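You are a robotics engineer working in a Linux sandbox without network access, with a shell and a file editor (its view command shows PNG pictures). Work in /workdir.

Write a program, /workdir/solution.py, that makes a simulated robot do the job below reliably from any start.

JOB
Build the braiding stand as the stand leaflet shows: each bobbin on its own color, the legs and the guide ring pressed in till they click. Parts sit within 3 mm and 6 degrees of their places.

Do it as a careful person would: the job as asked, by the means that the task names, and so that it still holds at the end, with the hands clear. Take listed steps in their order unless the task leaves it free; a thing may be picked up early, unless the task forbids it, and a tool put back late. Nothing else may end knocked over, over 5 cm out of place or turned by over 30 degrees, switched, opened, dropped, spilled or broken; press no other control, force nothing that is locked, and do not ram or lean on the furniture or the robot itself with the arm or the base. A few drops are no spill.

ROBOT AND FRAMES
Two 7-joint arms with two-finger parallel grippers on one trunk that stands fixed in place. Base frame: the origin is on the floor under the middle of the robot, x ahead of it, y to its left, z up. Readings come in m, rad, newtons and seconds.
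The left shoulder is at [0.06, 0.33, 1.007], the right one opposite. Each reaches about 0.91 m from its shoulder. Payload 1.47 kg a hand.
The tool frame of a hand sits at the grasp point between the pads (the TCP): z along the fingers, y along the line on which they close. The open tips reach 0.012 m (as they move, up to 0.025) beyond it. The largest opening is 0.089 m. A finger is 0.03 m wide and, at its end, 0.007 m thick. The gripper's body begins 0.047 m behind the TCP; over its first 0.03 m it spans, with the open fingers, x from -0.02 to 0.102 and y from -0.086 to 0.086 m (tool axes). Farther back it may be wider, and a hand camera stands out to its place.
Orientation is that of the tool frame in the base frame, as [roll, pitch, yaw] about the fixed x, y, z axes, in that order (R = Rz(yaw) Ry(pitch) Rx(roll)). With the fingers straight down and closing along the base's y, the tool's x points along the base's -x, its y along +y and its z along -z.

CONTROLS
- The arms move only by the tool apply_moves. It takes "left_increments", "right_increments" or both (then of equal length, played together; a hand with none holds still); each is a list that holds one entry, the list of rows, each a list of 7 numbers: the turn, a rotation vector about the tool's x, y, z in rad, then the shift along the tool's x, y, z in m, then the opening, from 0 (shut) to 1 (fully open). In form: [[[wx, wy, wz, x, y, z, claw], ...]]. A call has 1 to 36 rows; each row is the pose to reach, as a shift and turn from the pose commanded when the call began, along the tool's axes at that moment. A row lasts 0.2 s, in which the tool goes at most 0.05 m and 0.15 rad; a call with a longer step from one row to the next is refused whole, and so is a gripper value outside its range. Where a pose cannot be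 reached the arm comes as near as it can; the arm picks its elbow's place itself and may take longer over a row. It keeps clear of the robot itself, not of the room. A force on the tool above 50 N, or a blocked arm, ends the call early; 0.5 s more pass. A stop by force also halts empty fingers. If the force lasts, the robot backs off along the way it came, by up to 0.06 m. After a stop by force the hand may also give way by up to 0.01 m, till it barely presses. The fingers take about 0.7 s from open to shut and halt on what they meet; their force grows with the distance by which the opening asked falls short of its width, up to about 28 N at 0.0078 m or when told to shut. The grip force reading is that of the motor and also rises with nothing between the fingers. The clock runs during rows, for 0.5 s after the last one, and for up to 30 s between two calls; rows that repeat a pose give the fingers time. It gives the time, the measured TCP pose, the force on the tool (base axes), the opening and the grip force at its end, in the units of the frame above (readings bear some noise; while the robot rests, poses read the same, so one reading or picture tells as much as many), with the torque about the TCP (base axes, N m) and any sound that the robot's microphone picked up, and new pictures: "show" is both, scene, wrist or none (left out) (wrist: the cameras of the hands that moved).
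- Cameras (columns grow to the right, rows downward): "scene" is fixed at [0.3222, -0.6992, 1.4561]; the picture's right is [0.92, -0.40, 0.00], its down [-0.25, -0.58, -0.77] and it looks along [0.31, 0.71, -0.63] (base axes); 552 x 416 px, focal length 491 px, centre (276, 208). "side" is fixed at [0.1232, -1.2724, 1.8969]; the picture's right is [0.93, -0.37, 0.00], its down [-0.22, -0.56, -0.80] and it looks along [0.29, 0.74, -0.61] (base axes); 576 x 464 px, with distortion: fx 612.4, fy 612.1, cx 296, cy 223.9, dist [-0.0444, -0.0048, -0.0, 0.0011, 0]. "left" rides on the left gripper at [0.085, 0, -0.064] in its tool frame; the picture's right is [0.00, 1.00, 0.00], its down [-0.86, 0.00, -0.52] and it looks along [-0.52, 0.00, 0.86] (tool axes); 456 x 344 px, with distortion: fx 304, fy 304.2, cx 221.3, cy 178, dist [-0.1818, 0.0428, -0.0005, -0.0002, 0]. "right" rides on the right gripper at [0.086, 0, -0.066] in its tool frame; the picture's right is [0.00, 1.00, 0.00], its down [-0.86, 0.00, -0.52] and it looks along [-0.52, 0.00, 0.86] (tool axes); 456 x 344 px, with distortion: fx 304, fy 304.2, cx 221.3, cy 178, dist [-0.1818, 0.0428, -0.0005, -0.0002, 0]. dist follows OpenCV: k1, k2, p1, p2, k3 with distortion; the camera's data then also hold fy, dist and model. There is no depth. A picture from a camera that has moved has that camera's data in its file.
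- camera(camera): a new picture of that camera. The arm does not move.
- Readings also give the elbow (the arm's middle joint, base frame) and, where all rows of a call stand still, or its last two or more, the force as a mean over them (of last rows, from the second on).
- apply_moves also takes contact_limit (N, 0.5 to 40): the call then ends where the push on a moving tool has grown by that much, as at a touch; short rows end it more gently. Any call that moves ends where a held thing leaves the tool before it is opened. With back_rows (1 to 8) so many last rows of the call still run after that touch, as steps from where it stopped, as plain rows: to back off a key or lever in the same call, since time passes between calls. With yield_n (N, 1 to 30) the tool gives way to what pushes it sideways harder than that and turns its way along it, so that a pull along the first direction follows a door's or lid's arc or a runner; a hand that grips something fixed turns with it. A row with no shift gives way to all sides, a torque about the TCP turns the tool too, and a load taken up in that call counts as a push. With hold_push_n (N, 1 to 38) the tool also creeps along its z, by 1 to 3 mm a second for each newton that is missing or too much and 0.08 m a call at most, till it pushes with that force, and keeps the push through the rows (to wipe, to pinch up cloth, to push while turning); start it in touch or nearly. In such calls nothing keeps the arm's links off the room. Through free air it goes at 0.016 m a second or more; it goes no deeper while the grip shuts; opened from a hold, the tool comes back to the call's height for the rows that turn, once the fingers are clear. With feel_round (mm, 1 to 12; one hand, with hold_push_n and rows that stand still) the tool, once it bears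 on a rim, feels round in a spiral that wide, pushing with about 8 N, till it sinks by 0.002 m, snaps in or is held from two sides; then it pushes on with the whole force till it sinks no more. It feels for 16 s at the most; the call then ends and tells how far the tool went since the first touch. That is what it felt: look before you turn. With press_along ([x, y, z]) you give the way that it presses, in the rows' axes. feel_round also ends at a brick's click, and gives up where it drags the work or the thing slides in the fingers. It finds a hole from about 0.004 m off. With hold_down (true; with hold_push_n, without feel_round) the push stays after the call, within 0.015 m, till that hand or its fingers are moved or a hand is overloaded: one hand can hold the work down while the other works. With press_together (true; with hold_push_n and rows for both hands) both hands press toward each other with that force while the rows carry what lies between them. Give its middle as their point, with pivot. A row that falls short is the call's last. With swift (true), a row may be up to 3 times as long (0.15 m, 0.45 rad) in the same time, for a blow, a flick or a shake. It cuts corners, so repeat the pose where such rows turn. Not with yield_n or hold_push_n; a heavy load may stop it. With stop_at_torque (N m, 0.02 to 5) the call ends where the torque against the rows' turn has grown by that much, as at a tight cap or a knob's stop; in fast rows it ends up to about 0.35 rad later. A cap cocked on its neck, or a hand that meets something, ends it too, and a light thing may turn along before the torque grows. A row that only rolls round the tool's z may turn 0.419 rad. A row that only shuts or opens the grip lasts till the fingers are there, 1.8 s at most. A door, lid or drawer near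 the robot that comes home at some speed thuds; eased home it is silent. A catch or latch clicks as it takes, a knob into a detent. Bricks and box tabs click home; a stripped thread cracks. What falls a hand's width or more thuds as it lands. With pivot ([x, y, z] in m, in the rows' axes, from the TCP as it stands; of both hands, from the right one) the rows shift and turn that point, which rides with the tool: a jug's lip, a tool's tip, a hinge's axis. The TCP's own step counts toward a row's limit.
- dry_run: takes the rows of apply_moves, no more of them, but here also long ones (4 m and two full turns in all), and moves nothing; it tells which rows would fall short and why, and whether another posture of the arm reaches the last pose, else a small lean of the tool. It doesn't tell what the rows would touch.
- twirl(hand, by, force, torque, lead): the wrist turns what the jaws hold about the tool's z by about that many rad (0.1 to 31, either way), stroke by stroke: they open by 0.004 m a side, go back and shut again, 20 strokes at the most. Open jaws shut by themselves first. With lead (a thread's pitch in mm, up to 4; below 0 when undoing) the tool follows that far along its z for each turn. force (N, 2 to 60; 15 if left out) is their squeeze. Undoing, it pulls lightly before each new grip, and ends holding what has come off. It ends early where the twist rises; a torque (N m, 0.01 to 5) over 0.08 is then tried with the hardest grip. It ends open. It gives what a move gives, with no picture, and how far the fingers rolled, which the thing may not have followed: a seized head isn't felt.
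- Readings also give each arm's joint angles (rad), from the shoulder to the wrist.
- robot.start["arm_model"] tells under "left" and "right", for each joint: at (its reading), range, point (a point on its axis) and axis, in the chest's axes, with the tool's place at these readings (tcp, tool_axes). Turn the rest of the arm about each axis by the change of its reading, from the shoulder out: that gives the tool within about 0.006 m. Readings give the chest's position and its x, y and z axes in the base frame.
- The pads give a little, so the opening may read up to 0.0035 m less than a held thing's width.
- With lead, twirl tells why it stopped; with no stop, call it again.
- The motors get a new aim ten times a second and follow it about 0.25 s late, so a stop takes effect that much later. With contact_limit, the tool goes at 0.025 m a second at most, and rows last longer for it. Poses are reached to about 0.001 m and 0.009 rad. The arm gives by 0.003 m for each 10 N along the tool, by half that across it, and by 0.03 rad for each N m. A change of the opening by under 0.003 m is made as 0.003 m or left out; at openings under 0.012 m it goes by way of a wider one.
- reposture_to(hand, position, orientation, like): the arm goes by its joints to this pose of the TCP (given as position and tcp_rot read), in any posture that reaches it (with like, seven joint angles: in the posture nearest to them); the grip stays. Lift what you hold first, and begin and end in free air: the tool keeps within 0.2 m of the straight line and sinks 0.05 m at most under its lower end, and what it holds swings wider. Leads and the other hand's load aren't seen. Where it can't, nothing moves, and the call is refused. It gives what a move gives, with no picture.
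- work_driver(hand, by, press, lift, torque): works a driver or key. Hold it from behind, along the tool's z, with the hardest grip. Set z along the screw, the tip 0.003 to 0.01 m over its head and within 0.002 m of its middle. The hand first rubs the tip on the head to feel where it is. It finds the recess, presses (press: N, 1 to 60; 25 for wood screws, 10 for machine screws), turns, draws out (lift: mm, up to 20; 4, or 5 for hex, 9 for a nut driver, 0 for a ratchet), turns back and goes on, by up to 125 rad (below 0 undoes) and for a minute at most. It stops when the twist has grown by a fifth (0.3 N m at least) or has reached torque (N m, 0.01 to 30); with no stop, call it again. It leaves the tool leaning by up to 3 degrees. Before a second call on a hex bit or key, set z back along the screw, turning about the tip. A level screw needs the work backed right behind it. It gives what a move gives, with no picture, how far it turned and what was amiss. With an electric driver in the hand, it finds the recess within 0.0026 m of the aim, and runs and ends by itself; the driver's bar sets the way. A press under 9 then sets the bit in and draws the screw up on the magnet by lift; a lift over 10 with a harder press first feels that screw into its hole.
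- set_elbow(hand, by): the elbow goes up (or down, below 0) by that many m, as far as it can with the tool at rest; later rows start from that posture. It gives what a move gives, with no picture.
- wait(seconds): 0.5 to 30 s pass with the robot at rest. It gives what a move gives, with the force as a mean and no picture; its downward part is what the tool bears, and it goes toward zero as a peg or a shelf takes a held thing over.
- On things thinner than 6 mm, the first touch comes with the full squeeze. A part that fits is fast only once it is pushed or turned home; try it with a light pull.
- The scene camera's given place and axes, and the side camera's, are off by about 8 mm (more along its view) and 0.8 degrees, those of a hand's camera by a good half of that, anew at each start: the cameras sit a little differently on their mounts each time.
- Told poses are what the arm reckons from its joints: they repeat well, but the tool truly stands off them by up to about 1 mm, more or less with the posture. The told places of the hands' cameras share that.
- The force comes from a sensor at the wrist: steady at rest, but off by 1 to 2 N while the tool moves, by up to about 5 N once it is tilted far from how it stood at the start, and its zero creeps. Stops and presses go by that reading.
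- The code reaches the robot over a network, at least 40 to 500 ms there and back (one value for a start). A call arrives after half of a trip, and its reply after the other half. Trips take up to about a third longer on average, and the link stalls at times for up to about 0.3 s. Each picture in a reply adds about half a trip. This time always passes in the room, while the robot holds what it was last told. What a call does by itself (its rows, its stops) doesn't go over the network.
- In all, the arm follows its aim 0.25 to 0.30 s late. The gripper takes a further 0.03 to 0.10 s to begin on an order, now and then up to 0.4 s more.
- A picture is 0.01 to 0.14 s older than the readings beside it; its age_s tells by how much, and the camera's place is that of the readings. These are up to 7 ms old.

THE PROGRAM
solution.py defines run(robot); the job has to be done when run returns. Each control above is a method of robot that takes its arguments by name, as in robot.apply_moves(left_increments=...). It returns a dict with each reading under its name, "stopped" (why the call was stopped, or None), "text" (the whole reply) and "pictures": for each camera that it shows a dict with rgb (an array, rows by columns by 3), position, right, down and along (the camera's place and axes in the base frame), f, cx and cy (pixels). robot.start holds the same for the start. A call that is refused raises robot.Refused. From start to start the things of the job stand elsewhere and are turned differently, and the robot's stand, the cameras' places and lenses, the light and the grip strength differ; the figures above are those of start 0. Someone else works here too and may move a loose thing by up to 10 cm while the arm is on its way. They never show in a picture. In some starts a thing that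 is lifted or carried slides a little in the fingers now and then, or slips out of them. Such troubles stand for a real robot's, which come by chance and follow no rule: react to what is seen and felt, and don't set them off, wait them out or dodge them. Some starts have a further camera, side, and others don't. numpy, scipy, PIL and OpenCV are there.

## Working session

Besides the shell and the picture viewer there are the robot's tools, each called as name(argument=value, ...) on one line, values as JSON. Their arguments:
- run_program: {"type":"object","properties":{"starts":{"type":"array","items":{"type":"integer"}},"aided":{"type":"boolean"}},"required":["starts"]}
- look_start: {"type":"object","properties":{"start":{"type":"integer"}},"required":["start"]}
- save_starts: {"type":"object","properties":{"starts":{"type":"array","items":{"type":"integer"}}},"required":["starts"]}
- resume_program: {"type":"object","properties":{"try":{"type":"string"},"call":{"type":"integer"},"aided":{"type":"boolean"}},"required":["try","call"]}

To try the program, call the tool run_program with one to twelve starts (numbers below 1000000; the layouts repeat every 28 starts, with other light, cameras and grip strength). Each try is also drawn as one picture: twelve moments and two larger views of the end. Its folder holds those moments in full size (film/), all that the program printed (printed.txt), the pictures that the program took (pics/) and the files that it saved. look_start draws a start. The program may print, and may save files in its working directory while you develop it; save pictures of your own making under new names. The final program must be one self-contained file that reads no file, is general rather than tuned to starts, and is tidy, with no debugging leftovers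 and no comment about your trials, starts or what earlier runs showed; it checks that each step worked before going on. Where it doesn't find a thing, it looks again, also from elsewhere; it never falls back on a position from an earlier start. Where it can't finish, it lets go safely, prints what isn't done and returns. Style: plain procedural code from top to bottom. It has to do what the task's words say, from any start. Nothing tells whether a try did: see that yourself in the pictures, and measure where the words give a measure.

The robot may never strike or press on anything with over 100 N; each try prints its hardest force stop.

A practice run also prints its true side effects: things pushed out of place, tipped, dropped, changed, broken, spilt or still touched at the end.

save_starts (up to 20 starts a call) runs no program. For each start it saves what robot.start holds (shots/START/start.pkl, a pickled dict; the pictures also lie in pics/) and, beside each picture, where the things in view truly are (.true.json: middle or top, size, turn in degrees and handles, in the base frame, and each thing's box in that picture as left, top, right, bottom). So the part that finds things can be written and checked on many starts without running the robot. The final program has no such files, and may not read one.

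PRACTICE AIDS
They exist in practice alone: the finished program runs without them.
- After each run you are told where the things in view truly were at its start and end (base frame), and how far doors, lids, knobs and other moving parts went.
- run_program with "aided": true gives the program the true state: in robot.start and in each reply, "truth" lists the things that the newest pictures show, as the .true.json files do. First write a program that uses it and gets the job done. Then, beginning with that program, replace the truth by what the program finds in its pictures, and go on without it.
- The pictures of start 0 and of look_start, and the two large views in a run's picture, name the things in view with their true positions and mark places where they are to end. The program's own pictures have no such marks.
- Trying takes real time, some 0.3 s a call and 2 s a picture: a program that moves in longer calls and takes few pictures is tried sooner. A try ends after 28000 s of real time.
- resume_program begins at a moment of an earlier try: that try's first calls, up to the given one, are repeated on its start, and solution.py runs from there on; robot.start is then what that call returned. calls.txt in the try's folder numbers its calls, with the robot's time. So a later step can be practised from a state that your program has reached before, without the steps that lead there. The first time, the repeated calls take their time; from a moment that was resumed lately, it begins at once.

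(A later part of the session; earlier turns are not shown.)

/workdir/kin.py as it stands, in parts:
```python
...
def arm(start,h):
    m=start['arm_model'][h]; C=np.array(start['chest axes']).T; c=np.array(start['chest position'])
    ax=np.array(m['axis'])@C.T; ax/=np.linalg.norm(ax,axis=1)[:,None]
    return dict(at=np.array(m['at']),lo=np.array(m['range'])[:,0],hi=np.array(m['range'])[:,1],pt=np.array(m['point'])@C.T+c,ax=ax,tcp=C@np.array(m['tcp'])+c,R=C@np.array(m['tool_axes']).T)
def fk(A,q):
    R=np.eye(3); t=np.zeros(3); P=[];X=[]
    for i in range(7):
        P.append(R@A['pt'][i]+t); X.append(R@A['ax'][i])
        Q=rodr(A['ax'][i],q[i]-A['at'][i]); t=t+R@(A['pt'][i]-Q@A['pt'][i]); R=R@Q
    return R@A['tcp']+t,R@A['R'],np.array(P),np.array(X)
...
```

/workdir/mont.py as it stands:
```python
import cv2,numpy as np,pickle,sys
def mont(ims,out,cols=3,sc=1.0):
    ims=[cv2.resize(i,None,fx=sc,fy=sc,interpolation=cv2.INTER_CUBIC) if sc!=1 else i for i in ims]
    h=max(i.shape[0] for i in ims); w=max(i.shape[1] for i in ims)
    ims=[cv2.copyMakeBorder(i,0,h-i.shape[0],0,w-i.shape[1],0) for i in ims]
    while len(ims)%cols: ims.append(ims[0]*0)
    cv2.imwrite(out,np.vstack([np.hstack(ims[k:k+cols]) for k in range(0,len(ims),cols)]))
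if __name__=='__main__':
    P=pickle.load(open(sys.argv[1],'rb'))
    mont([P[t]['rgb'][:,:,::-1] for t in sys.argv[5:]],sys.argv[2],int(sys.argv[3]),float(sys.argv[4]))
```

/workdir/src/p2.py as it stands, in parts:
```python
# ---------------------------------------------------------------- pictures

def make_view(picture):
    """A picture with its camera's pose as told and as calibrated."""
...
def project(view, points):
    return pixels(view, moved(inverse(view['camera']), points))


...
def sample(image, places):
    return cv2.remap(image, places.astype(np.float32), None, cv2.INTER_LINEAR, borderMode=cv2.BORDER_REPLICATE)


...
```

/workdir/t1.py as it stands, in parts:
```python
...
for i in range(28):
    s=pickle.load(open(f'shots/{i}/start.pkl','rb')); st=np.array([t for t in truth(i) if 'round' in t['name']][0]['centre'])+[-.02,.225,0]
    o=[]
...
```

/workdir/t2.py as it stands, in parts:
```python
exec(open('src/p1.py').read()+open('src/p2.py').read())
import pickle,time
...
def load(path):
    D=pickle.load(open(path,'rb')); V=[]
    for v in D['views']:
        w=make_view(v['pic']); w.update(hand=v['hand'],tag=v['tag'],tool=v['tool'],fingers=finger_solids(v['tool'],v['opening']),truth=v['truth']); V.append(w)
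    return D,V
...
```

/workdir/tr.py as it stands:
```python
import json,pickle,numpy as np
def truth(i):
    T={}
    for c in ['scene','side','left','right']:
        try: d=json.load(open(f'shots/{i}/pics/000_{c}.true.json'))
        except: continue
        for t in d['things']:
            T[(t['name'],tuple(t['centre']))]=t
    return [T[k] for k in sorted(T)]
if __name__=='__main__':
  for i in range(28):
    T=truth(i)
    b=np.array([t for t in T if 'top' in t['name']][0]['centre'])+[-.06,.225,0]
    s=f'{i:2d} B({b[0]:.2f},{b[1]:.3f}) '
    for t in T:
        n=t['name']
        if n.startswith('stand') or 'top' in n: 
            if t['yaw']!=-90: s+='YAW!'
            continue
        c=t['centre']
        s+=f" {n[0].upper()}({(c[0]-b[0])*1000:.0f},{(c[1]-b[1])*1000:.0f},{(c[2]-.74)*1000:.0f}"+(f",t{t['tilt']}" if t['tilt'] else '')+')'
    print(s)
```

run_program(starts=[28,29,30,31,32,33,34,35,36,37,38,39], aided=true)

```text
start 28: the program ran to its end; ended at 56 s after 34 calls; force stops 0; side effects: none; picture: runs/010_start28/film.png
truly, at the start (base frame, m): large counterweight middle [0.556, -0.073, 0.755], turned -117.0 degrees; small counterweight middle [0.499, -0.291, 0.755], turned -81.0 degrees; wound bobbin middle [0.831, 0.271, 0.758], turned -146.0 degrees; wound bobbin middle [0.493, 0.225, 0.766], turned 153.0 degrees; wound bobbin middle [0.65, 0.323, 0.766], turned 125.0 degrees; wound bobbin middle [0.805, 0.164, 0.766], turned -99.0 degrees; round stand top middle [0.71, -0.21, 0.77], turned -90.0 degrees; stand leg middle [0.56, 0.185, 0.823], turned -90.0 degrees; stand leg middle [0.62, 0.185, 0.823], turned -90.0 degrees; stand leg middle [0.68, 0.185, 0.823], turned -90.0 degrees; stand leg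 middle [0.74, 0.185, 0.823], turned -90.0 degrees; guide ring middle [0.746, -0.338, 0.75], turned 68.0 degrees
truly, at the end (base frame, m): large counterweight middle [0.556, -0.073, 0.755], turned -117.0 degrees; small counterweight middle [0.499, -0.291, 0.755], turned -81.0 degrees; wound bobbin middle [0.831, 0.271, 0.758], turned -146.0 degrees; wound bobbin middle [0.493, 0.225, 0.766], turned 153.0 degrees; wound bobbin middle [0.65, 0.323, 0.766], turned 125.0 degrees; wound bobbin middle [0.805, 0.164, 0.766], turned -99.0 degrees; round stand top middle [0.71, -0.21, 0.77], turned -90.0 degrees; stand leg middle [0.56, 0.185, 0.823], turned -90.0 degrees; stand leg middle [0.62, 0.185, 0.823], turned -90.0 degrees; stand leg middle [0.68, 0.185, 0.823], turned -90.0 degrees; stand leg middle [0.74, 0.185, 0.823], turned -90.0 degrees; guide ring middle [0.746, -0.338, 0.75], turned 68.0 degrees; stand base middle [0.69, 0.015, 0.776], turned -90.0 degrees; stand parts board middle [0.65, 0.015, 0.753], turned -90.0 degrees; stand leaflet middle [0.966, -0.022, 0.873], turned -87.0 degrees
left [0.6913 0.0151 0.7718] 30.1
right [0.6909 0.0132 0.7688] 55.5

start 29: the program ran to its end; ended at 55 s after 34 calls; force stops 0; side effects: none; picture: runs/010_start29/film.png
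truly, at the start (base frame, m): large counterweight middle [0.729, -0.125, 0.755], turned -94.0 degrees; small counterweight middle [0.472, -0.249, 0.755], turned -152.0 degrees; wound bobbin middle [0.461, 0.227, 0.766], turned 135.0 degrees; wound bobbin middle [0.419, 0.172, 0.762], turned 19.0 degrees; wound bobbin middle [0.715, 0.367, 0.755], turned -177.0 degrees; wound bobbin middle [0.756, 0.275, 0.766], turned 157.0 degrees; round stand top middle [0.66, -0.21, 0.77], turned -90.0 degrees; stand leg middle [0.51, 0.185, 0.823], turned -90.0 degrees; stand leg middle [0.57, 0.185, 0.823], turned -90.0 degrees; stand leg middle [0.63, 0.185, 0.823], turned -90.0 degrees; stand leg middle [0.69, 0.185, 0.823], turned -90.0 degrees; guide ring middle [0.561, -0.368, 0.75], turned 127.0 degrees; stand parts board middle [0.6, 0.015, 0.753], turned -90.0 degrees; stand base middle [0.64, 0.015, 0.776], turned -90.0 degrees
truly, at the end (base frame, m): large counterweight middle [0.729, -0.125, 0.755], turned -94.0 degrees; small counterweight middle [0.472, -0.249, 0.755], turned -152.0 degrees; wound bobbin middle [0.461, 0.227, 0.766], turned 135.0 degrees; wound bobbin middle [0.419, 0.172, 0.762], turned 19.0 degrees; wound bobbin middle [0.715, 0.367, 0.755], turned -177.0 degrees; wound bobbin middle [0.756, 0.275, 0.766], turned 157.0 degrees; round stand top middle [0.66, -0.21, 0.77], turned -90.0 degrees; stand leg middle [0.51, 0.185, 0.823], turned -90.0 degrees; stand leg middle [0.57, 0.185, 0.823], turned -90.0 degrees; stand leg middle [0.63, 0.185, 0.823], turned -90.0 degrees; stand leg middle [0.69, 0.185, 0.823], turned -90.0 degrees; guide ring middle [0.561, -0.368, 0.75], turned 127.0 degrees; stand base middle [0.64, 0.015, 0.776],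 turned -90.0 degrees; stand parts board middle [0.6, 0.015, 0.753], turned -90.0 degrees; stand leaflet middle [0.926, 0.075, 0.873], turned -93.0 degrees
left [0.6396 0.0165 0.7712] 30.8
right [0.6403 0.0156 0.7707] 54.7

start 30: the program ran to its end; ended at 57 s after 35 calls; force stops 0; side effects: none; picture: runs/010_start30/film.png
truly, at the start (base frame, m): large counterweight middle [0.505, -0.199, 0.755], turned 28.0 degrees; small counterweight middle [0.621, -0.463, 0.747], turned 69.0 degrees; wound bobbin middle [0.73, 0.179, 0.766], turned -135.0 degrees; wound bobbin middle [0.635, 0.235, 0.766], turned -158.0 degrees; wound bobbin middle [0.496, -0.074, 0.766], turned 128.0 degrees; wound bobbin middle [0.707, 0.273, 0.755], turned -180.0 degrees; round stand top middle [0.71, -0.31, 0.77], turned -90.0 degrees; stand leg middle [0.56, 0.085, 0.823], turned -90.0 degrees; stand leg middle [0.62, 0.085, 0.823], turned -90.0 degrees; stand leg middle [0.68, 0.085, 0.823], turned -90.0 degrees; stand leg middle [0.74, 0.085, 0.823], turned -90.0 degrees; guide ring middle [0.487, -0.36, 0.758], turned 90.0 degrees
truly, at the end (base frame, m): large counterweight middle [0.505, -0.199, 0.755], turned 28.0 degrees; small counterweight middle [0.621, -0.463, 0.747], turned 69.0 degrees; wound bobbin middle [0.73, 0.179, 0.766], turned -135.0 degrees; wound bobbin middle [0.635, 0.235, 0.766], turned -158.0 degrees; wound bobbin middle [0.496, -0.074, 0.766], turned 128.0 degrees; wound bobbin middle [0.707, 0.273, 0.755], turned -180.0 degrees; round stand top middle [0.71, -0.31, 0.77], turned -90.0 degrees; stand leg middle [0.56, 0.085, 0.823], turned -90.0 degrees; stand leg middle [0.62, 0.085, 0.823], turned -90.0 degrees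; stand leg middle [0.68, 0.085, 0.823], turned -90.0 degrees; stand leg middle [0.74, 0.085, 0.823], turned -90.0 degrees; guide ring middle [0.487, -0.36, 0.758], turned 90.0 degrees; stand base middle [0.69, -0.085, 0.776], turned -90.0 degrees; stand parts board middle [0.65, -0.085, 0.753], turned -90.0 degrees; stand leaflet middle [0.947, -0.105, 0.873], turned -94.0 degrees
left [ 0.6904 -0.0873  0.7719] 32.4
right [ 0.6896 -0.085   0.7699] 57.0

start 31: the program crashed; ended at 2 s after 2 calls; force stops 0; side effects: none; picture: runs/010_start31/film.png
truly, at the start (base frame, m): large counterweight middle [0.576, -0.036, 0.755], turned -94.0 degrees; small counterweight middle [0.652, -0.208, 0.755], turned -174.0 degrees; wound bobbin middle [0.635, 0.304, 0.766], turned 71.0 degrees; wound bobbin middle [0.693, 0.425, 0.755], turned -7.0 degrees; wound bobbin middle [0.563, 0.381, 0.766], turned -32.0 degrees; wound bobbin middle [0.723, 0.294, 0.766], turned -40.0 degrees; round stand top middle [0.76, -0.16, 0.77], turned -90.0 degrees; stand leg middle [0.61, 0.235, 0.823], turned -90.0 degrees; stand leg middle [0.67, 0.235, 0.823], turned -90.0 degrees; stand leg middle [0.73, 0.235, 0.823], turned -90.0 degrees; stand leg middle [0.79, 0.235, 0.823], turned -90.0 degrees; guide ring middle [0.526, -0.278, 0.754], turned 8.0 degrees; stand parts board middle [0.7, 0.065, 0.753], turned -90.0 degrees; stand base middle [0.74, 0.065, 0.776], turned -90.0 degrees
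truly, at the end (base frame, m): large counterweight middle [0.576, -0.036, 0.755], turned -94.0 degrees; small counterweight middle [0.652, -0.208, 0.755], turned -174.0 degrees; wound bobbin middle [0.635, 0.304, 0.766], turned 71.0 degrees; wound bobbin middle [0.693, 0.425, 0.755], turned -7.0 degrees; wound bobbin middle [0.563, 0.381, 0.766], turned -32.0 degrees; wound bobbin middle [0.723, 0.294, 0.766], turned -40.0 degrees; round stand top middle [0.76, -0.16, 0.77], turned -90.0 degrees; stand leg middle [0.61, 0.235, 0.823], turned -90.0 degrees; stand leg middle [0.67, 0.235, 0.823], turned -90.0 degrees; stand leg middle [0.73, 0.235, 0.823], turned -90.0 degrees; stand leg middle [0.79, 0.235, 0.823], turned -90.0 degrees; guide ring middle [0.526, -0.278, 0.754], turned 8.0 degrees; stand parts board middle [0.7, 0.065, 0.753], turned -90.0 degrees; stand base middle [0.74, 0.065, 0.776], turned -90.0 degrees
Traceback (most recent call last):
  File "solution.py", line 653, in run
    for h in HANDS: move(job,h,parking_pose(h))
                    ~~~~^^^^^^^^^^^^^^^^^^^^^^^
  File "solution.py", line 489, in move
    stop = send(job, hand, poses[first:first + 20])
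  File "solution.py", line 409, in send
    reading = job['reading'] = job['robot'].apply_moves(**rows_for(job, hand, poses), **options)
                               ~~~~~~~~~~~~~~~~~~~~~~~~^^^^^^^^^^^^^^^^^^^^^^^^^^^^^^^^^^^^^^^^^
Refused: row 1 steps farther than a row can; nothing moved

start 32: the program crashed; ended at 39 s after 21 calls; force stops 0; side effects: pressed on wallx- with the arm or base; picture: runs/010_start32/film.png
truly, at the start (base frame, m): large counterweight middle [0.378, -0.178, 0.753], turned -79.0 degrees; small counterweight middle [0.597, -0.407, 0.755], turned -177.0 degrees; wound bobbin middle [0.386, -0.096, 0.766], turned -42.0 degrees; wound bobbin middle [0.547, 0.141, 0.766], turned -73.0 degrees; wound bobbin middle [0.659, 0.258, 0.761], turned 12.0 degrees; wound bobbin middle [0.393, 0.045, 0.766], turned 5.0 degrees; round stand top middle [0.61, -0.31, 0.77], turned -90.0 degrees; stand leg middle [0.46, 0.085, 0.823], turned -90.0 degrees; stand leg middle [0.52, 0.085, 0.823], turned -90.0 degrees; stand leg middle [0.58, 0.085, 0.823], turned -90.0 degrees; stand leg middle [0.64, 0.085, 0.823], turned -90.0 degrees; guide ring middle [0.397, -0.42, 0.755], turned -23.0 degrees; stand base middle [0.59, -0.085, 0.776], turned -90.0 degrees; stand parts board middle [0.55, -0.085, 0.753], turned -90.0 degrees
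truly, at the end (base frame, m): large counterweight middle [0.378, -0.178, 0.753], turned -79.0 degrees; small counterweight middle [0.597, -0.407, 0.755], turned -177.0 degrees; wound bobbin middle [0.386, -0.096, 0.766], turned -42.0 degrees; wound bobbin middle [0.547, 0.141, 0.766], turned -73.0 degrees; wound bobbin middle [0.659, 0.258, 0.761], turned 12.0 degrees; wound bobbin middle [0.393, 0.045, 0.766], turned 5.0 degrees; round stand top middle [0.61, -0.31, 0.77], turned -90.0 degrees; stand leg middle [0.46, 0.085, 0.823], turned -90.0 degrees; stand leg middle [0.52, 0.085, 0.823], turned -90.0 degrees; stand leg middle [0.58, 0.085, 0.823], turned -90.0 degrees; stand leg middle [0.64, 0.085, 0.823], turned -90.0 degrees; guide ring middle [0.397, -0.42, 0.755], turned -23.0 degrees; stand parts board middle [0.55, -0.085, 0.753], turned -90.0 degrees; stand base middle [0.59, -0.085, 0.776], turned -90.0 degrees
left [ 0.5895 -0.086   0.7716] 33.3
Traceback (most recent call last):
  File "solution.py", line 656, in run
    views=survey(job,h)
  File "solution.py", line 586, in survey
    use_hand(job, hand)
    ~~~~~~~~^^^^^^^^^^^
  File "solution.py", line 552, in use_hand
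    travel(job, other, parking_pose(other))
    ~~~~~~^^^^^^^^^^^^^^^^^^^^^^^^^^^^^^^^^
  File "solution.py", line 520, in travel
    move(job, hand, corner)
    ~~~~^^^^^^^^^^^^^^^^^^^
  File "solution.py", line 491, in move
    raise Setback(stop)
<run_path>.Setback: stopped in row 10 (left hand): the arm was blocked (forearm on something outside); the commanded pose is now the measured one

start 33: the program ran to its end; ended at 60 s after 35 calls; force stops 0; side effects: none; picture: runs/010_start33/film.png
truly, at the start (base frame, m): large counterweight middle [0.451, -0.062, 0.755], turned -5.0 degrees; small counterweight middle [0.426, -0.215, 0.752], turned -67.0 degrees; wound bobbin middle [0.698, 0.194, 0.766], turned 36.0 degrees; wound bobbin middle [0.469, 0.114, 0.766], turned 136.0 degrees; wound bobbin middle [0.497, 0.184, 0.766], turned -119.0 degrees; wound bobbin middle [0.716, 0.379, 0.766], turned -8.0 degrees; round stand top middle [0.66, -0.16, 0.77], turned -90.0 degrees; stand leg middle [0.51, 0.235, 0.823], turned -90.0 degrees; stand leg middle [0.57, 0.235, 0.823], turned -90.0 degrees; stand leg middle [0.63, 0.235, 0.823], turned -90.0 degrees; stand leg middle [0.69, 0.235, 0.823], turned -90.0 degrees; guide ring middle [0.527, -0.147, 0.758], turned -43.0 degrees
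truly, at the end (base frame, m): large counterweight middle [0.451, -0.062, 0.755], turned -5.0 degrees; small counterweight middle [0.426, -0.215, 0.752], turned -67.0 degrees; wound bobbin middle [0.698, 0.194, 0.766], turned 36.0 degrees; wound bobbin middle [0.469, 0.114, 0.766], turned 136.0 degrees; wound bobbin middle [0.497, 0.184, 0.766], turned -119.0 degrees; wound bobbin middle [0.716, 0.379, 0.766], turned -8.0 degrees; round stand top middle [0.66, -0.16, 0.77], turned -90.0 degrees; stand leg middle [0.51, 0.235, 0.823], turned -90.0 degrees; stand leg middle [0.57, 0.235, 0.823], turned -90.0 degrees; stand leg middle [0.63, 0.235, 0.823], turned -90.0 degrees; stand leg middle [0.69, 0.235, 0.823], turned -90.0 degrees; guide ring middle [0.527, -0.147, 0.758], turned -43.0 degrees; stand base middle [0.64, 0.065, 0.776], turned -90.0 degrees; stand parts board middle [0.6, 0.065, 0.753], turned -90.0 degrees; stand leaflet middle [0.944, 0.048, 0.873], turned -80.0 degrees
left [0.64   0.0666 0.7724] 32.2
right [0.6389 0.0664 0.7701] 59.8

start 34: the program ran to its end; ended at 48 s after 35 calls; force stops 0; side effects: none; picture: runs/010_start34/film.png
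truly, at the start (base frame, m): large counterweight middle [0.393, 0.116, 0.755], turned 3.0 degrees; small counterweight middle [0.38, -0.208, 0.753], turned 130.0 degrees; wound bobbin middle [0.589, 0.306, 0.766], turned -70.0 degrees; wound bobbin middle [0.402, 0.319, 0.766], turned 146.0 degrees; wound bobbin middle [0.703, 0.304, 0.766], turned -20.0 degrees; wound bobbin middle [0.748, 0.378, 0.755], turned -90.0 degrees; round stand top middle [0.61, -0.16, 0.77], turned -90.0 degrees; stand leg middle [0.46, 0.235, 0.823], turned -90.0 degrees; stand leg middle [0.52, 0.235, 0.823], turned -90.0 degrees; stand leg middle [0.58, 0.235, 0.823], turned -90.0 degrees; stand leg middle [0.64, 0.235, 0.823], turned -90.0 degrees; guide ring middle [0.473, -0.236, 0.758], turned 169.0 degrees; stand base middle [0.59, 0.065, 0.776], turned -90.0 degrees; stand parts board middle [0.55, 0.065, 0.753], turned -90.0 degrees
truly, at the end (base frame, m): large counterweight middle [0.393, 0.116, 0.755], turned 3.0 degrees; small counterweight middle [0.38, -0.208, 0.753], turned 130.0 degrees; wound bobbin middle [0.589, 0.306, 0.766], turned -70.0 degrees; wound bobbin middle [0.402, 0.319, 0.766], turned 146.0 degrees; wound bobbin middle [0.703, 0.304, 0.766], turned -20.0 degrees; wound bobbin middle [0.748, 0.378, 0.755], turned -90.0 degrees; round stand top middle [0.61, -0.16, 0.77], turned -90.0 degrees; stand leg middle [0.46, 0.235, 0.823], turned -90.0 degrees; stand leg middle [0.52, 0.235, 0.823], turned -90.0 degrees; stand leg middle [0.58, 0.235, 0.823], turned -90.0 degrees; stand leg middle [0.64, 0.235, 0.823], turned -90.0 degrees; guide ring middle [0.473, -0.236, 0.758], turned 169.0 degrees; stand base middle [0.59, 0.065, 0.776], turned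 -90.0 degrees; stand parts board middle [0.55, 0.065, 0.753], turned -90.0 degrees; stand leaflet middle [0.89, 0.109, 0.873], turned -84.0 degrees
left [0.5902 0.0662 0.7719] 28.4
right [0.59   0.0646 0.771 ] 48.4

start 35: the program ran to its end; ended at 56 s after 36 calls; force stops 0; side effects: none; picture: runs/010_start35/film.png
truly, at the start (base frame, m): large counterweight middle [0.566, -0.127, 0.755], turned 21.0 degrees; small counterweight middle [0.557, -0.235, 0.755], turned 91.0 degrees; wound bobbin middle [0.803, 0.196, 0.766], turned 154.0 degrees; wound bobbin middle [0.542, 0.266, 0.766], turned 167.0 degrees; wound bobbin middle [0.468, 0.063, 0.758], turned -156.0 degrees; wound bobbin middle [0.646, 0.359, 0.761], turned 47.0 degrees; round stand top middle [0.71, -0.21, 0.77], turned -90.0 degrees; stand leg middle [0.56, 0.185, 0.823], turned -90.0 degrees; stand leg middle [0.62, 0.185, 0.823], turned -90.0 degrees; stand leg middle [0.68, 0.185, 0.823], turned -90.0 degrees; stand leg middle [0.74, 0.185, 0.823], turned -90.0 degrees; guide ring middle [0.473, -0.222, 0.756], turned 2.0 degrees; stand parts board middle [0.65, 0.015, 0.753], turned -90.0 degrees; stand base middle [0.69, 0.015, 0.776], turned -90.0 degrees
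truly, at the end (base frame, m): large counterweight middle [0.566, -0.127, 0.755], turned 21.0 degrees; small counterweight middle [0.557, -0.235, 0.755], turned 91.0 degrees; wound bobbin middle [0.803, 0.196, 0.766], turned 154.0 degrees; wound bobbin middle [0.542, 0.266, 0.766], turned 167.0 degrees; wound bobbin middle [0.468, 0.063, 0.758], turned -156.0 degrees; wound bobbin middle [0.646, 0.359, 0.761], turned 47.0 degrees; round stand top middle [0.71, -0.21, 0.77], turned -90.0 degrees; stand leg middle [0.56, 0.185, 0.823], turned -90.0 degrees; stand leg middle [0.62, 0.185, 0.823], turned -90.0 degrees; stand leg middle [0.68, 0.185, 0.823], turned -90.0 degrees; stand leg middle [0.74, 0.185, 0.823], turned -90.0 degrees; guide ring middle [0.473, -0.222, 0.756], turned 2.0 degrees; stand base middle [0.69, 0.015, 0.776], turned -90.0 degrees; stand parts board middle [0.65, 0.015, 0.753], turned -90.0 degrees; stand leaflet middle [0.959, -0.038, 0.873], turned -96.0 degrees
left [0.689  0.0152 0.7718] 33.3
right [0.6911 0.0152 0.7707] 55.7

start 36: the program ran to its end; ended at 66 s after 36 calls; force stops 0; side effects: none; picture: runs/010_start36/film.png
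truly, at the start (base frame, m): large counterweight middle [0.469, -0.131, 0.751], turned 21.0 degrees; small counterweight middle [0.6, -0.343, 0.755], turned 175.0 degrees; wound bobbin middle [0.766, 0.133, 0.766], turned 153.0 degrees; wound bobbin middle [0.76, 0.213, 0.766], turned 122.0 degrees; wound bobbin middle [0.51, 0.274, 0.755], turned 179.0 degrees; wound bobbin middle [0.668, 0.153, 0.766], turned 18.0 degrees; round stand top middle [0.71, -0.31, 0.77], turned -90.0 degrees; stand leg middle [0.56, 0.085, 0.823], turned -90.0 degrees; stand leg middle [0.62, 0.085, 0.823], turned -90.0 degrees; stand leg middle [0.68, 0.085, 0.823], turned -90.0 degrees; stand leg middle [0.74, 0.085, 0.823], turned -90.0 degrees; guide ring middle [0.48, -0.356, 0.757], turned 170.0 degrees; stand parts board middle [0.65, -0.085, 0.753], turned -90.0 degrees; stand base middle [0.69, -0.085, 0.776], turned -90.0 degrees
truly, at the end (base frame, m): large counterweight middle [0.469, -0.131, 0.751], turned 21.0 degrees; small counterweight middle [0.6, -0.343, 0.755], turned 175.0 degrees; wound bobbin middle [0.766, 0.133, 0.766], turned 153.0 degrees; wound bobbin middle [0.76, 0.213, 0.766], turned 122.0 degrees; wound bobbin middle [0.51, 0.274, 0.755], turned 179.0 degrees; wound bobbin middle [0.668, 0.153, 0.766], turned 18.0 degrees; round stand top middle [0.71, -0.31, 0.77], turned -90.0 degrees; stand leg middle [0.56, 0.085, 0.823], turned -90.0 degrees; stand leg middle [0.62, 0.085, 0.823], turned -90.0 degrees; stand leg middle [0.68, 0.085, 0.823], turned -90.0 degrees; stand leg middle [0.74, 0.085, 0.823], turned -90.0 degrees; guide ring middle [0.48, -0.356, 0.757], turned 170.0 degrees; stand base middle [0.69, -0.085, 0.776], turned -90.0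 degrees; stand parts board middle [0.65, -0.085, 0.753], turned -90.0 degrees; stand leaflet middle [0.971, -0.001, 0.873], turned -102.0 degrees
left [ 0.6892 -0.0847  0.772 ] 37.1
right [ 0.6897 -0.085   0.7697] 65.5

start 37: the program ran to its end; ended at 69 s after 34 calls; force stops 0; side effects: none; picture: runs/010_start37/film.png
truly, at the start (base frame, m): large counterweight middle [0.471, -0.035, 0.752], turned -94.0 degrees; small counterweight middle [0.601, -0.374, 0.747], turned -34.0 degrees; wound bobbin middle [0.672, 0.285, 0.766], turned 133.0 degrees; wound bobbin middle [0.579, 0.179, 0.766], turned 51.0 degrees; wound bobbin middle [0.61, 0.308, 0.761], turned -161.0 degrees; wound bobbin middle [0.692, 0.094, 0.766], turned 46.0 degrees; round stand top middle [0.71, -0.26, 0.77], turned -90.0 degrees; stand leg middle [0.56, 0.135, 0.823], turned -90.0 degrees; stand leg middle [0.62, 0.135, 0.823], turned -90.0 degrees; stand leg middle [0.68, 0.135, 0.823], turned -90.0 degrees; stand leg middle [0.74, 0.135, 0.823], turned -90.0 degrees; guide ring middle [0.523, -0.236, 0.758], turned -70.0 degrees
truly, at the end (base frame, m): large counterweight middle [0.471, -0.035, 0.752], turned -94.0 degrees; small counterweight middle [0.601, -0.374, 0.747], turned -34.0 degrees; wound bobbin middle [0.672, 0.285, 0.766], turned 133.0 degrees; wound bobbin middle [0.579, 0.179, 0.766], turned 51.0 degrees; wound bobbin middle [0.61, 0.308, 0.761], turned -161.0 degrees; wound bobbin middle [0.692, 0.094, 0.766], turned 46.0 degrees; round stand top middle [0.71, -0.26, 0.77], turned -90.0 degrees; stand leg middle [0.56, 0.135, 0.823], turned -90.0 degrees; stand leg middle [0.62, 0.135, 0.823], turned -90.0 degrees; stand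 leg middle [0.68, 0.135, 0.823], turned -90.0 degrees; stand leg middle [0.74, 0.135, 0.823], turned -90.0 degrees; guide ring middle [0.523, -0.236, 0.758], turned -70.0 degrees; stand base middle [0.69, -0.035, 0.776], turned -90.0 degrees; stand parts board middle [0.65, -0.035, 0.753], turned -90.0 degrees; stand leaflet middle [0.971, -0.026, 0.873], turned -94.0 degrees
left [ 0.6906 -0.0328  0.7726] 38.2
right [ 0.6903 -0.0356  0.7702] 68.2

start 38: the program ran to its end; ended at 56 s after 36 calls; force stops 0; side effects: none; picture: runs/010_start38/film.png
truly, at the start (base frame, m): large counterweight middle [0.493, -0.033, 0.755], turned 30.0 degrees; small counterweight middle [0.479, -0.259, 0.752], turned 81.0 degrees; wound bobbin middle [0.469, 0.163, 0.761], turned -167.0 degrees; wound bobbin middle [0.645, 0.279, 0.766], turned 19.0 degrees; wound bobbin middle [0.582, 0.19, 0.766], turned -21.0 degrees; wound bobbin middle [0.856, 0.208, 0.755], turned 95.0 degrees; round stand top middle [0.71, -0.26, 0.77], turned -90.0 degrees; stand leg middle [0.56, 0.135, 0.823], turned -90.0 degrees; stand leg middle [0.62, 0.135, 0.823], turned -90.0 degrees; stand leg middle [0.68, 0.135, 0.823], turned -90.0 degrees; stand leg middle [0.74, 0.135, 0.823], turned -90.0 degrees; guide ring middle [0.555, -0.257, 0.758], turned -90.0 degrees; stand parts board middle [0.65, -0.035, 0.753], turned -90.0 degrees; stand base middle [0.69, -0.035, 0.776], turned -90.0 degrees
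truly, at the end (base frame, m): large counterweight middle [0.493, -0.033, 0.755], turned 30.0 degrees; small counterweight middle [0.479, -0.259, 0.752], turned 81.0 degrees; wound bobbin middle [0.469, 0.163, 0.761], turned -167.0 degrees; wound bobbin middle [0.645, 0.279, 0.766], turned 19.0 degrees; wound bobbin middle [0.582, 0.19, 0.766], turned -21.0 degrees; wound bobbin middle [0.856, 0.208, 0.755], turned 95.0 degrees; round stand top middle [0.71, -0.26, 0.77], turned -90.0 degrees; stand leg middle [0.56, 0.135, 0.823], turned -90.0 degrees; stand leg middle [0.62, 0.135, 0.823], turned -90.0 degrees; stand leg middle [0.68, 0.135, 0.823], turned -90.0 degrees; stand leg middle [0.74, 0.135, 0.823], turned -90.0 degrees; guide ring middle [0.555, -0.257, 0.758], turned -90.0 degrees; stand base middle [0.69, -0.035, 0.776], turned -90.0 degrees; stand parts board middle [0.65, -0.035, 0.753], turned -90.0 degrees; stand leaflet middle [0.981, 0.018, 0.873], turned -94.0 degrees
left [ 0.6916 -0.0355  0.7725] 31.8
right [ 0.6899 -0.0353  0.7703] 55.6

start 39: the program ran to its end; ended at 56 s after 35 calls; force stops 0; side effects: none; picture: runs/010_start39/film.png
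truly, at the start (base frame, m): large counterweight middle [0.495, 0.083, 0.755], turned -179.0 degrees; small counterweight middle [0.622, -0.202, 0.755], turned 36.0 degrees; wound bobbin middle [0.652, 0.316, 0.766], turned 69.0 degrees; wound bobbin middle [0.812, 0.271, 0.766], turned 29.0 degrees; wound bobbin middle [0.491, 0.217, 0.766], turned -37.0 degrees; wound bobbin middle [0.449, 0.248, 0.755], turned -88.0 degrees; round stand top middle [0.71, -0.16, 0.77], turned -90.0 degrees; stand leg middle [0.56, 0.235, 0.823], turned -90.0 degrees; stand leg middle [0.62, 0.235, 0.823], turned -90.0 degrees; stand leg middle [0.68, 0.235, 0.823], turned -90.0 degrees; stand leg middle [0.74, 0.235, 0.823], turned -90.0 degrees; guide ring middle [0.541, -0.275, 0.755], turned 73.0 degrees; stand parts board middle [0.65, 0.065, 0.753], turned -90.0 degrees; stand base middle [0.69, 0.065, 0.776], turned -90.0 degrees
truly, at the end (base frame, m): large counterweight middle [0.495, 0.083, 0.755], turned -179.0 degrees; small counterweight middle [0.622, -0.202, 0.755], turned 36.0 degrees; wound bobbin middle [0.652, 0.316, 0.766], turned 69.0 degrees; wound bobbin middle [0.812, 0.271, 0.766], turned 29.0 degrees; wound bobbin middle [0.491, 0.217, 0.766], turned -37.0 degrees; wound bobbin middle [0.449, 0.248, 0.755], turned -88.0 degrees; round stand top middle [0.71, -0.16, 0.77], turned -90.0 degrees; stand leg middle [0.56, 0.235, 0.823], turned -90.0 degrees; stand leg middle [0.62, 0.235, 0.823], turned -90.0 degrees; stand leg middle [0.68, 0.235, 0.823], turned -90.0 degrees; stand leg middle [0.74, 0.235, 0.823], turned -90.0 degrees; guide ring middle [0.541, -0.275, 0.755], turned 73.0 degrees; stand base middle [0.69, 0.065, 0.776], turned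 -90.0 degrees; stand parts board middle [0.65, 0.065, 0.753], turned -90.0 degrees; stand leaflet middle [0.991, 0.098, 0.873], turned -88.0 degrees
left [0.6908 0.0658 0.7718] 31.6
right [0.6908 0.064  0.7707] 55.6
```

```bash
cd /workdir; cut -c1-260 runs/010_start31/calls.txt; echo; cut -c1-200 runs/010_start32/calls.txt | tail -8; python - <<'EOF'
import pickle,numpy as np,glob
import kin
np.set_printoptions(precision=2,suppress=True,linewidth=150)
s=pickle.load(open('shots/0/start.pkl','rb'))
for n in (32,28,30,34):
    D=pickle.load(open(f'runs/010_start{n}/data.pkl','rb'))
    print(n)
    for v in D['views']:
        A=kin.arm(s,v['hand']); p,R,P,X=kin.fk(A,np.array(v['q']))
        print(v['hand'][0],v['tool'][:3,3],np.array(v['q']),'elbow',P[3],'W',P[5])
s=pickle.load(open('shots/3/start.pkl','rb')); print(s['left_position'],s['left_joint angles'],s['right_position'],s['right_joint angles'])
EOF
```

```text
1 2.3 s apply_moves

14 25.7 s apply_moves
15 26.0 s camera
16 29.8 s apply_moves
17 30.1 s camera
18 33.3 s apply_moves
19 33.6 s camera
20 35.6 s apply_moves
21 38.4 s apply_moves
32
l [0.49 0.22 1.06] [ 0.02 -0.43  0.25  2.31 -0.01  0.84  0.28] elbow [-0.01  0.32  1.29] W [0.32 0.24 1.26]
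l [0.57 0.18 1.03] [-0.14 -0.21  0.44  2.35 -0.34  0.34  0.61] elbow [0.05 0.31 1.3 ] W [0.37 0.22 1.18]
l [ 0.48 -0.01  1.03] [ 0.03 -0.02  0.75  1.98 -0.36  0.91  0.97] elbow [0.09 0.29 1.3 ] W [0.34 0.05 1.24]
l [ 0.6  -0.08  0.96] [ 0.4   0.77  0.57  1.1  -0.65  1.32  1.4 ] elbow [0.27 0.21 1.19] W [ 0.5  -0.05  1.19]
l [ 0.56 -0.04  0.96] [-0.24  0.32  0.82  2.11 -0.89  0.11  0.64] elbow [0.19 0.32 1.27] W [0.43 0.13 1.1 ]
l [ 0.59 -0.11  0.95] [ 0.04  0.94  1.09  1.15 -0.65  1.26 -0.62] elbow [0.31 0.27 1.16] W [0.54 0.01 1.18]
28
l [0.6  0.32 1.06] [ 0.34 -0.13 -0.32  2.05 -0.07  0.79  0.06] elbow [0.08 0.34 1.3 ] W [0.43 0.33 1.26]
l [0.67 0.29 1.03] [ 0.35  0.07 -0.28  2.1  -0.11  0.28  0.18] elbow [0.13 0.32 1.3 ] W [0.46 0.3  1.17]
l [0.58 0.1  1.03] [ 0.56  0.04 -0.08  1.94 -0.26  0.8   0.63] elbow [0.12 0.3  1.3 ] W [0.42 0.14 1.23]
l [0.7  0.03 0.95] [ 0.6   0.86 -0.18  0.87 -0.09  1.31  1.14] elbow [0.28 0.19 1.16] W [0.58 0.03 1.18]
l [0.65 0.05 0.96] [ 0.28  0.3   0.15  2.06 -0.13  0.04  0.06] elbow [0.19 0.29 1.27] W [0.46 0.16 1.09]
l [ 0.69 -0.    0.95] [ 0.19  0.86  0.46  0.94 -0.15  1.24 -0.86] elbow [0.3  0.26 1.16] W [0.61 0.09 1.18]
r [ 0.6  -0.29  1.06] [ 0.23 -0.1  -0.14  2.03 -0.07  0.8   0.12] elbow [ 0.08 -0.33  1.3 ] W [ 0.43 -0.3   1.26]
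r [ 0.68 -0.26  1.03] [ 0.24  0.09 -0.12  2.06 -0.23  0.3   0.32] elbow [ 0.14 -0.32  1.29] W [ 0.46 -0.28  1.17]
r [ 0.58 -0.06  1.03] [ 0.47  0.11  0.06  1.86 -0.3   0.83  0.7 ] elbow [ 0.13 -0.29  1.29] W [ 0.43 -0.11  1.23]
r [ 0.69 -0.    0.95] [ 0.56  0.86 -0.01  0.86 -0.23  1.32  1.19] elbow [ 0.28 -0.2   1.16] W [ 0.58 -0.01  1.18]
r [ 0.66 -0.02  0.95] [ 0.21  0.36  0.24  1.98 -0.34  0.07  0.23] elbow [ 0.2  -0.29  1.26] W [ 0.47 -0.14  1.09]
r [0.68 0.03 0.95] [ 0.19  0.93  0.59  0.86 -0.28  1.28 -0.81] elbow [ 0.31 -0.25  1.15] W [ 0.61 -0.07  1.18]
30
l [0.59 0.22 1.05] [ 0.26 -0.08 -0.03  2.02 -0.13  0.79  0.3 ] elbow [0.09 0.32 1.3 ] W [0.43 0.24 1.25]
l [0.67 0.18 1.02] [ 0.28  0.13 -0.03  2.01 -0.48  0.35  0.65] elbow [0.15 0.31 1.29] W [0.47 0.23 1.17]
l [ 0.58 -0.01  1.02] [ 0.51  0.24  0.15  1.7  -0.37  0.89  0.85] elbow [0.16 0.26 1.28] W [0.43 0.05 1.23]
l [ 0.66 -0.05  0.94] [ 0.6   0.87  0.07  0.86 -0.28  1.32  1.21] elbow [0.27 0.18 1.16] W [ 0.55 -0.03  1.18]
l [ 0.66 -0.04  0.95] [ 0.24  0.47  0.3   1.84 -0.45  0.11  0.3 ] elbow [0.23 0.27 1.25] W [0.49 0.1  1.08]
l [ 0.65 -0.08  0.94] [ 0.26  0.96  0.66  0.85 -0.36  1.28 -0.78] elbow [0.31 0.23 1.14] W [0.59 0.02 1.17]
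r [ 0.6  -0.4   1.06] [ 0.54 -0.12 -0.65  2.02 -0.02  0.8  -0.12] elbow [ 0.08 -0.35  1.3 ] W [ 0.43 -0.39  1.26]
r [ 0.68 -0.36  1.03] [ 0.55  0.09 -0.59  2.09  0.23  0.29 -0.22] elbow [ 0.13 -0.32  1.3 ] W [ 0.46 -0.34  1.17]
r [ 0.58 -0.17  1.03] [ 0.75 -0.05 -0.4   2.05 -0.24  0.75  0.49] elbow [ 0.1  -0.32  1.3 ] W [ 0.42 -0.2   1.23]
r [ 0.7  -0.1   0.95] [ 0.69  0.75 -0.46  1.12  0.09  1.2   1.07] elbow [ 0.25 -0.2   1.19] W [ 0.59 -0.08  1.18]
r [ 0.65 -0.12  0.96] [ 0.37  0.22  0.    2.16  0.22  0.   -0.22] elbow [ 0.17 -0.29  1.28] W [ 0.44 -0.18  1.09]
r [ 0.7  -0.07  0.95] [ 0.24  0.68  0.14  1.19  0.13  1.14 -0.97] elbow [ 0.28 -0.27  1.2 ] W [ 0.61 -0.15  1.18]
34
l [0.5  0.38 1.05] [ 0.53 -0.52 -0.57  2.34 -0.34  0.84  0.14] elbow [-0.02  0.41  1.28] W [0.33 0.39 1.25]
l [0.58 0.34 1.02] [ 0.53 -0.27 -0.57  2.44 -0.39  0.24  0.27] elbow [0.04 0.37 1.3 ] W [0.36 0.36 1.16]
l [0.49 0.15 1.02] [ 0.65 -0.32 -0.17  2.33 -0.35  0.78  0.69] elbow [0.03 0.36 1.3 ] W [0.33 0.2  1.22]
l [0.61 0.08 0.94] [ 0.63  0.38 -0.15  1.65 -0.2   1.01  1.23] elbow [0.19 0.24 1.26] W [0.5  0.09 1.18]
l [0.56 0.11 0.95] [ 0.49  0.   -0.02  2.48  0.31 -0.09 -0.29] elbow [0.11 0.31 1.3 ] W [0.35 0.18 1.08]
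l [0.6  0.05 0.94] [ 0.37  0.36  0.05  1.69  0.21  0.95 -1.03] elbow [0.2  0.27 1.26] W [0.51 0.13 1.17]
r [ 0.5  -0.24  1.06] [ 0.04 -0.42  0.17  2.32 -0.02  0.83  0.22] elbow [-0.01 -0.32  1.3 ] W [ 0.33 -0.26  1.26]
r [ 0.58 -0.2   1.03] [-0.1  -0.21  0.35  2.37 -0.32  0.31  0.54] elbow [ 0.05 -0.31  1.3 ] W [ 0.37 -0.24  1.18]
r [ 0.48 -0.01  1.03] [ 0.06 -0.08  0.66  2.04 -0.3   0.86  0.89] elbow [ 0.08 -0.3   1.3 ] W [ 0.34 -0.07  1.24]
r [0.61 0.06 0.95] [ 0.36  0.7   0.53  1.2  -0.6   1.27  1.4 ] elbow [ 0.26 -0.23  1.2 ] W [0.51 0.02 1.19]
r [0.56 0.02 0.95] [-0.2   0.26  0.73  2.17 -0.82  0.05  0.61] elbow [ 0.18 -0.32  1.28] W [ 0.42 -0.15  1.09]
r [0.59 0.08 0.95] [-0.04  0.88  1.06  1.26 -0.6   1.2  -0.61] elbow [ 0.3  -0.29  1.17] W [ 0.54 -0.04  1.18]
[0.2449, 0.5583, 1.0945] [-0.77, -0.621, -0.08, 2.224, -0.049, 1.539, 2.309] [0.373, -0.1198, 1.1002] [1.037, -0.365, -0.356, 1.997, -0.126, 1.489, -2.428]
```

View /workdir/runs/010_start32/film.png

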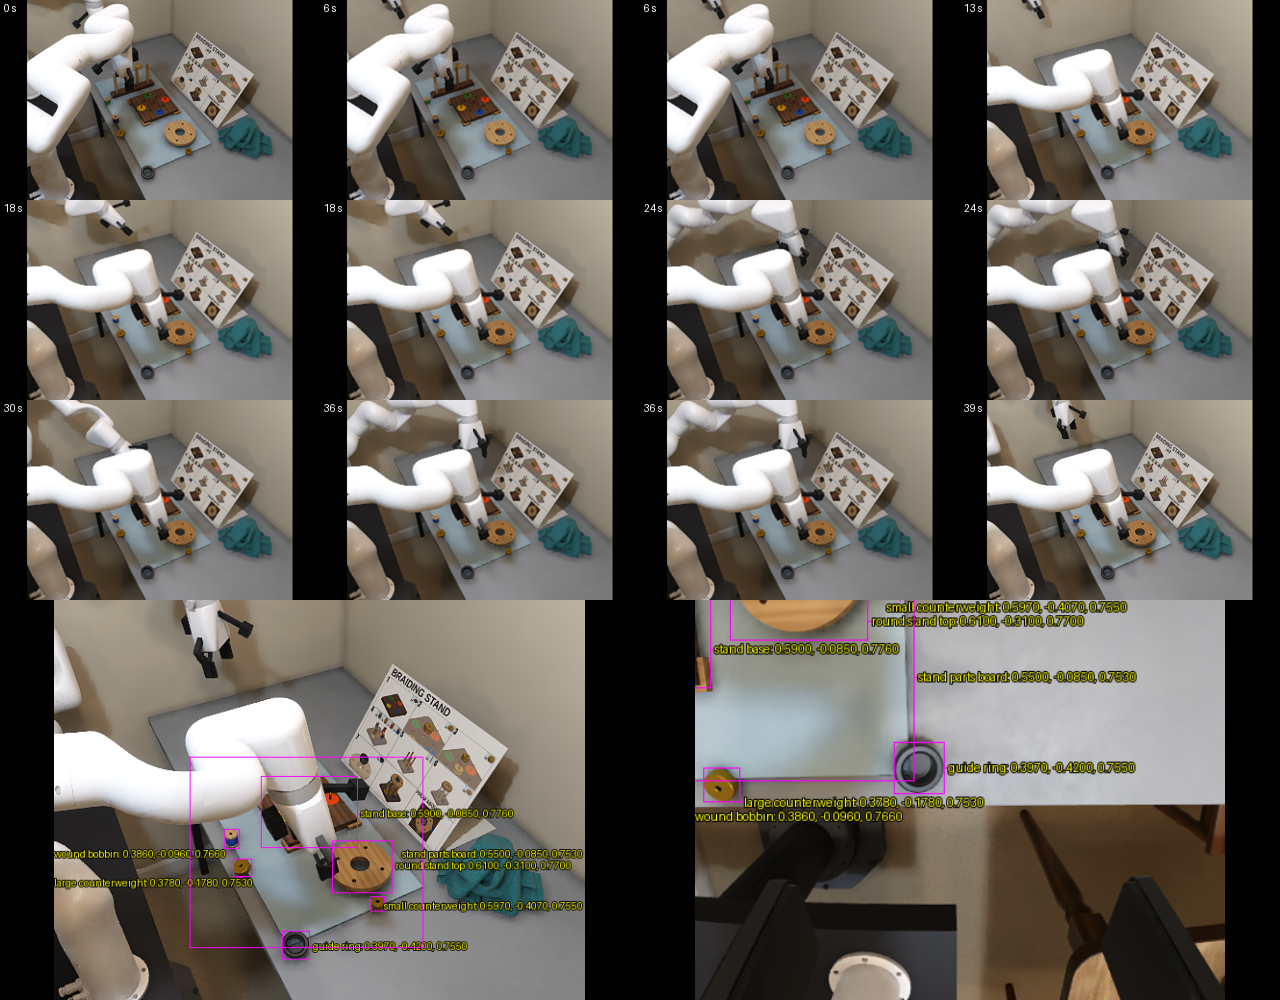

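```bash
cd /workdir; cat > t3.py <<'EOF'
exec(open('src/p1.py').read()+open('src/p2.py').read())
import pickle
from tr import truth
from mont import mont
ims=[]
for i in (0,4,5,12):
    s=pickle.load(open(f'shots/{i}/start.pkl','rb')); B=np.array([t for t in truth(i) if 'round' in t['name']][0]['centre'])+[-.06,.225,0]
    v=make_view(s['pictures']['scene'])
    xs=np.arange(0.5,-0.7,-0.003); ys=np.arange(1.0,-0.9,-0.003)
    P=np.stack(np.broadcast_arrays(B[0]+xs[:,None],B[1]+ys[None,:],0.74),-1)
    im=sample(v['image'],project(v,P.reshape(-1,3)).reshape(len(xs),len(ys),2)).clip(0,255).astype(np.uint8)[:,:,::-1].copy()
    for y in np.arange(-.8,1,.1): cv2.putText(im,'%.1f'%y,(int((1-y)/.003)-8,12),0,.3,(0,0,255)); cv2.line(im,(int((1-y)/.003),14),(int((1-y)/.003),400),(0,0,255))
    for x in np.arange(-.6,.5,.1): cv2.putText(im,'%.1f'%x,(0,int((.5-x)/.003)),0,.3,(0,255,255)); cv2.line(im,(20,int((.5-x)/.003)),(640,int((.5-x)/.003)),(0,255,255))
    cv2.putText(im,str(B[:2].round(3)),(400,380),0,.6,(255,255,255)); ims.append(im)
mont(ims,'v/m.png',2,1.2)
EOF
python t3.py; cat runs/010_start32/film/*.txt 2>/dev/null | head; ls runs/010_start32/film runs/010_start32/pics | head -40
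```

```text
runs/010_start32/film:
00_0s.png
01_6s.png
02_6s.png
03_13s.png
04_18s.png
05_18s.png
06_24s.png
07_24s.png
08_30s.png
09_36s.png
10_36s.png
11_39s.png

runs/010_start32/pics:
000_left.json
000_left.png
000_right.json
000_right.png
000_scene.json
000_scene.png
000_side.json
000_side.png
009_left.json
009_left.png
013_left.json
013_left.png
015_left.json
015_left.png
019_left.json
019_left.png
022_left.json
022_left.png
024_left.json
024_left.png
```

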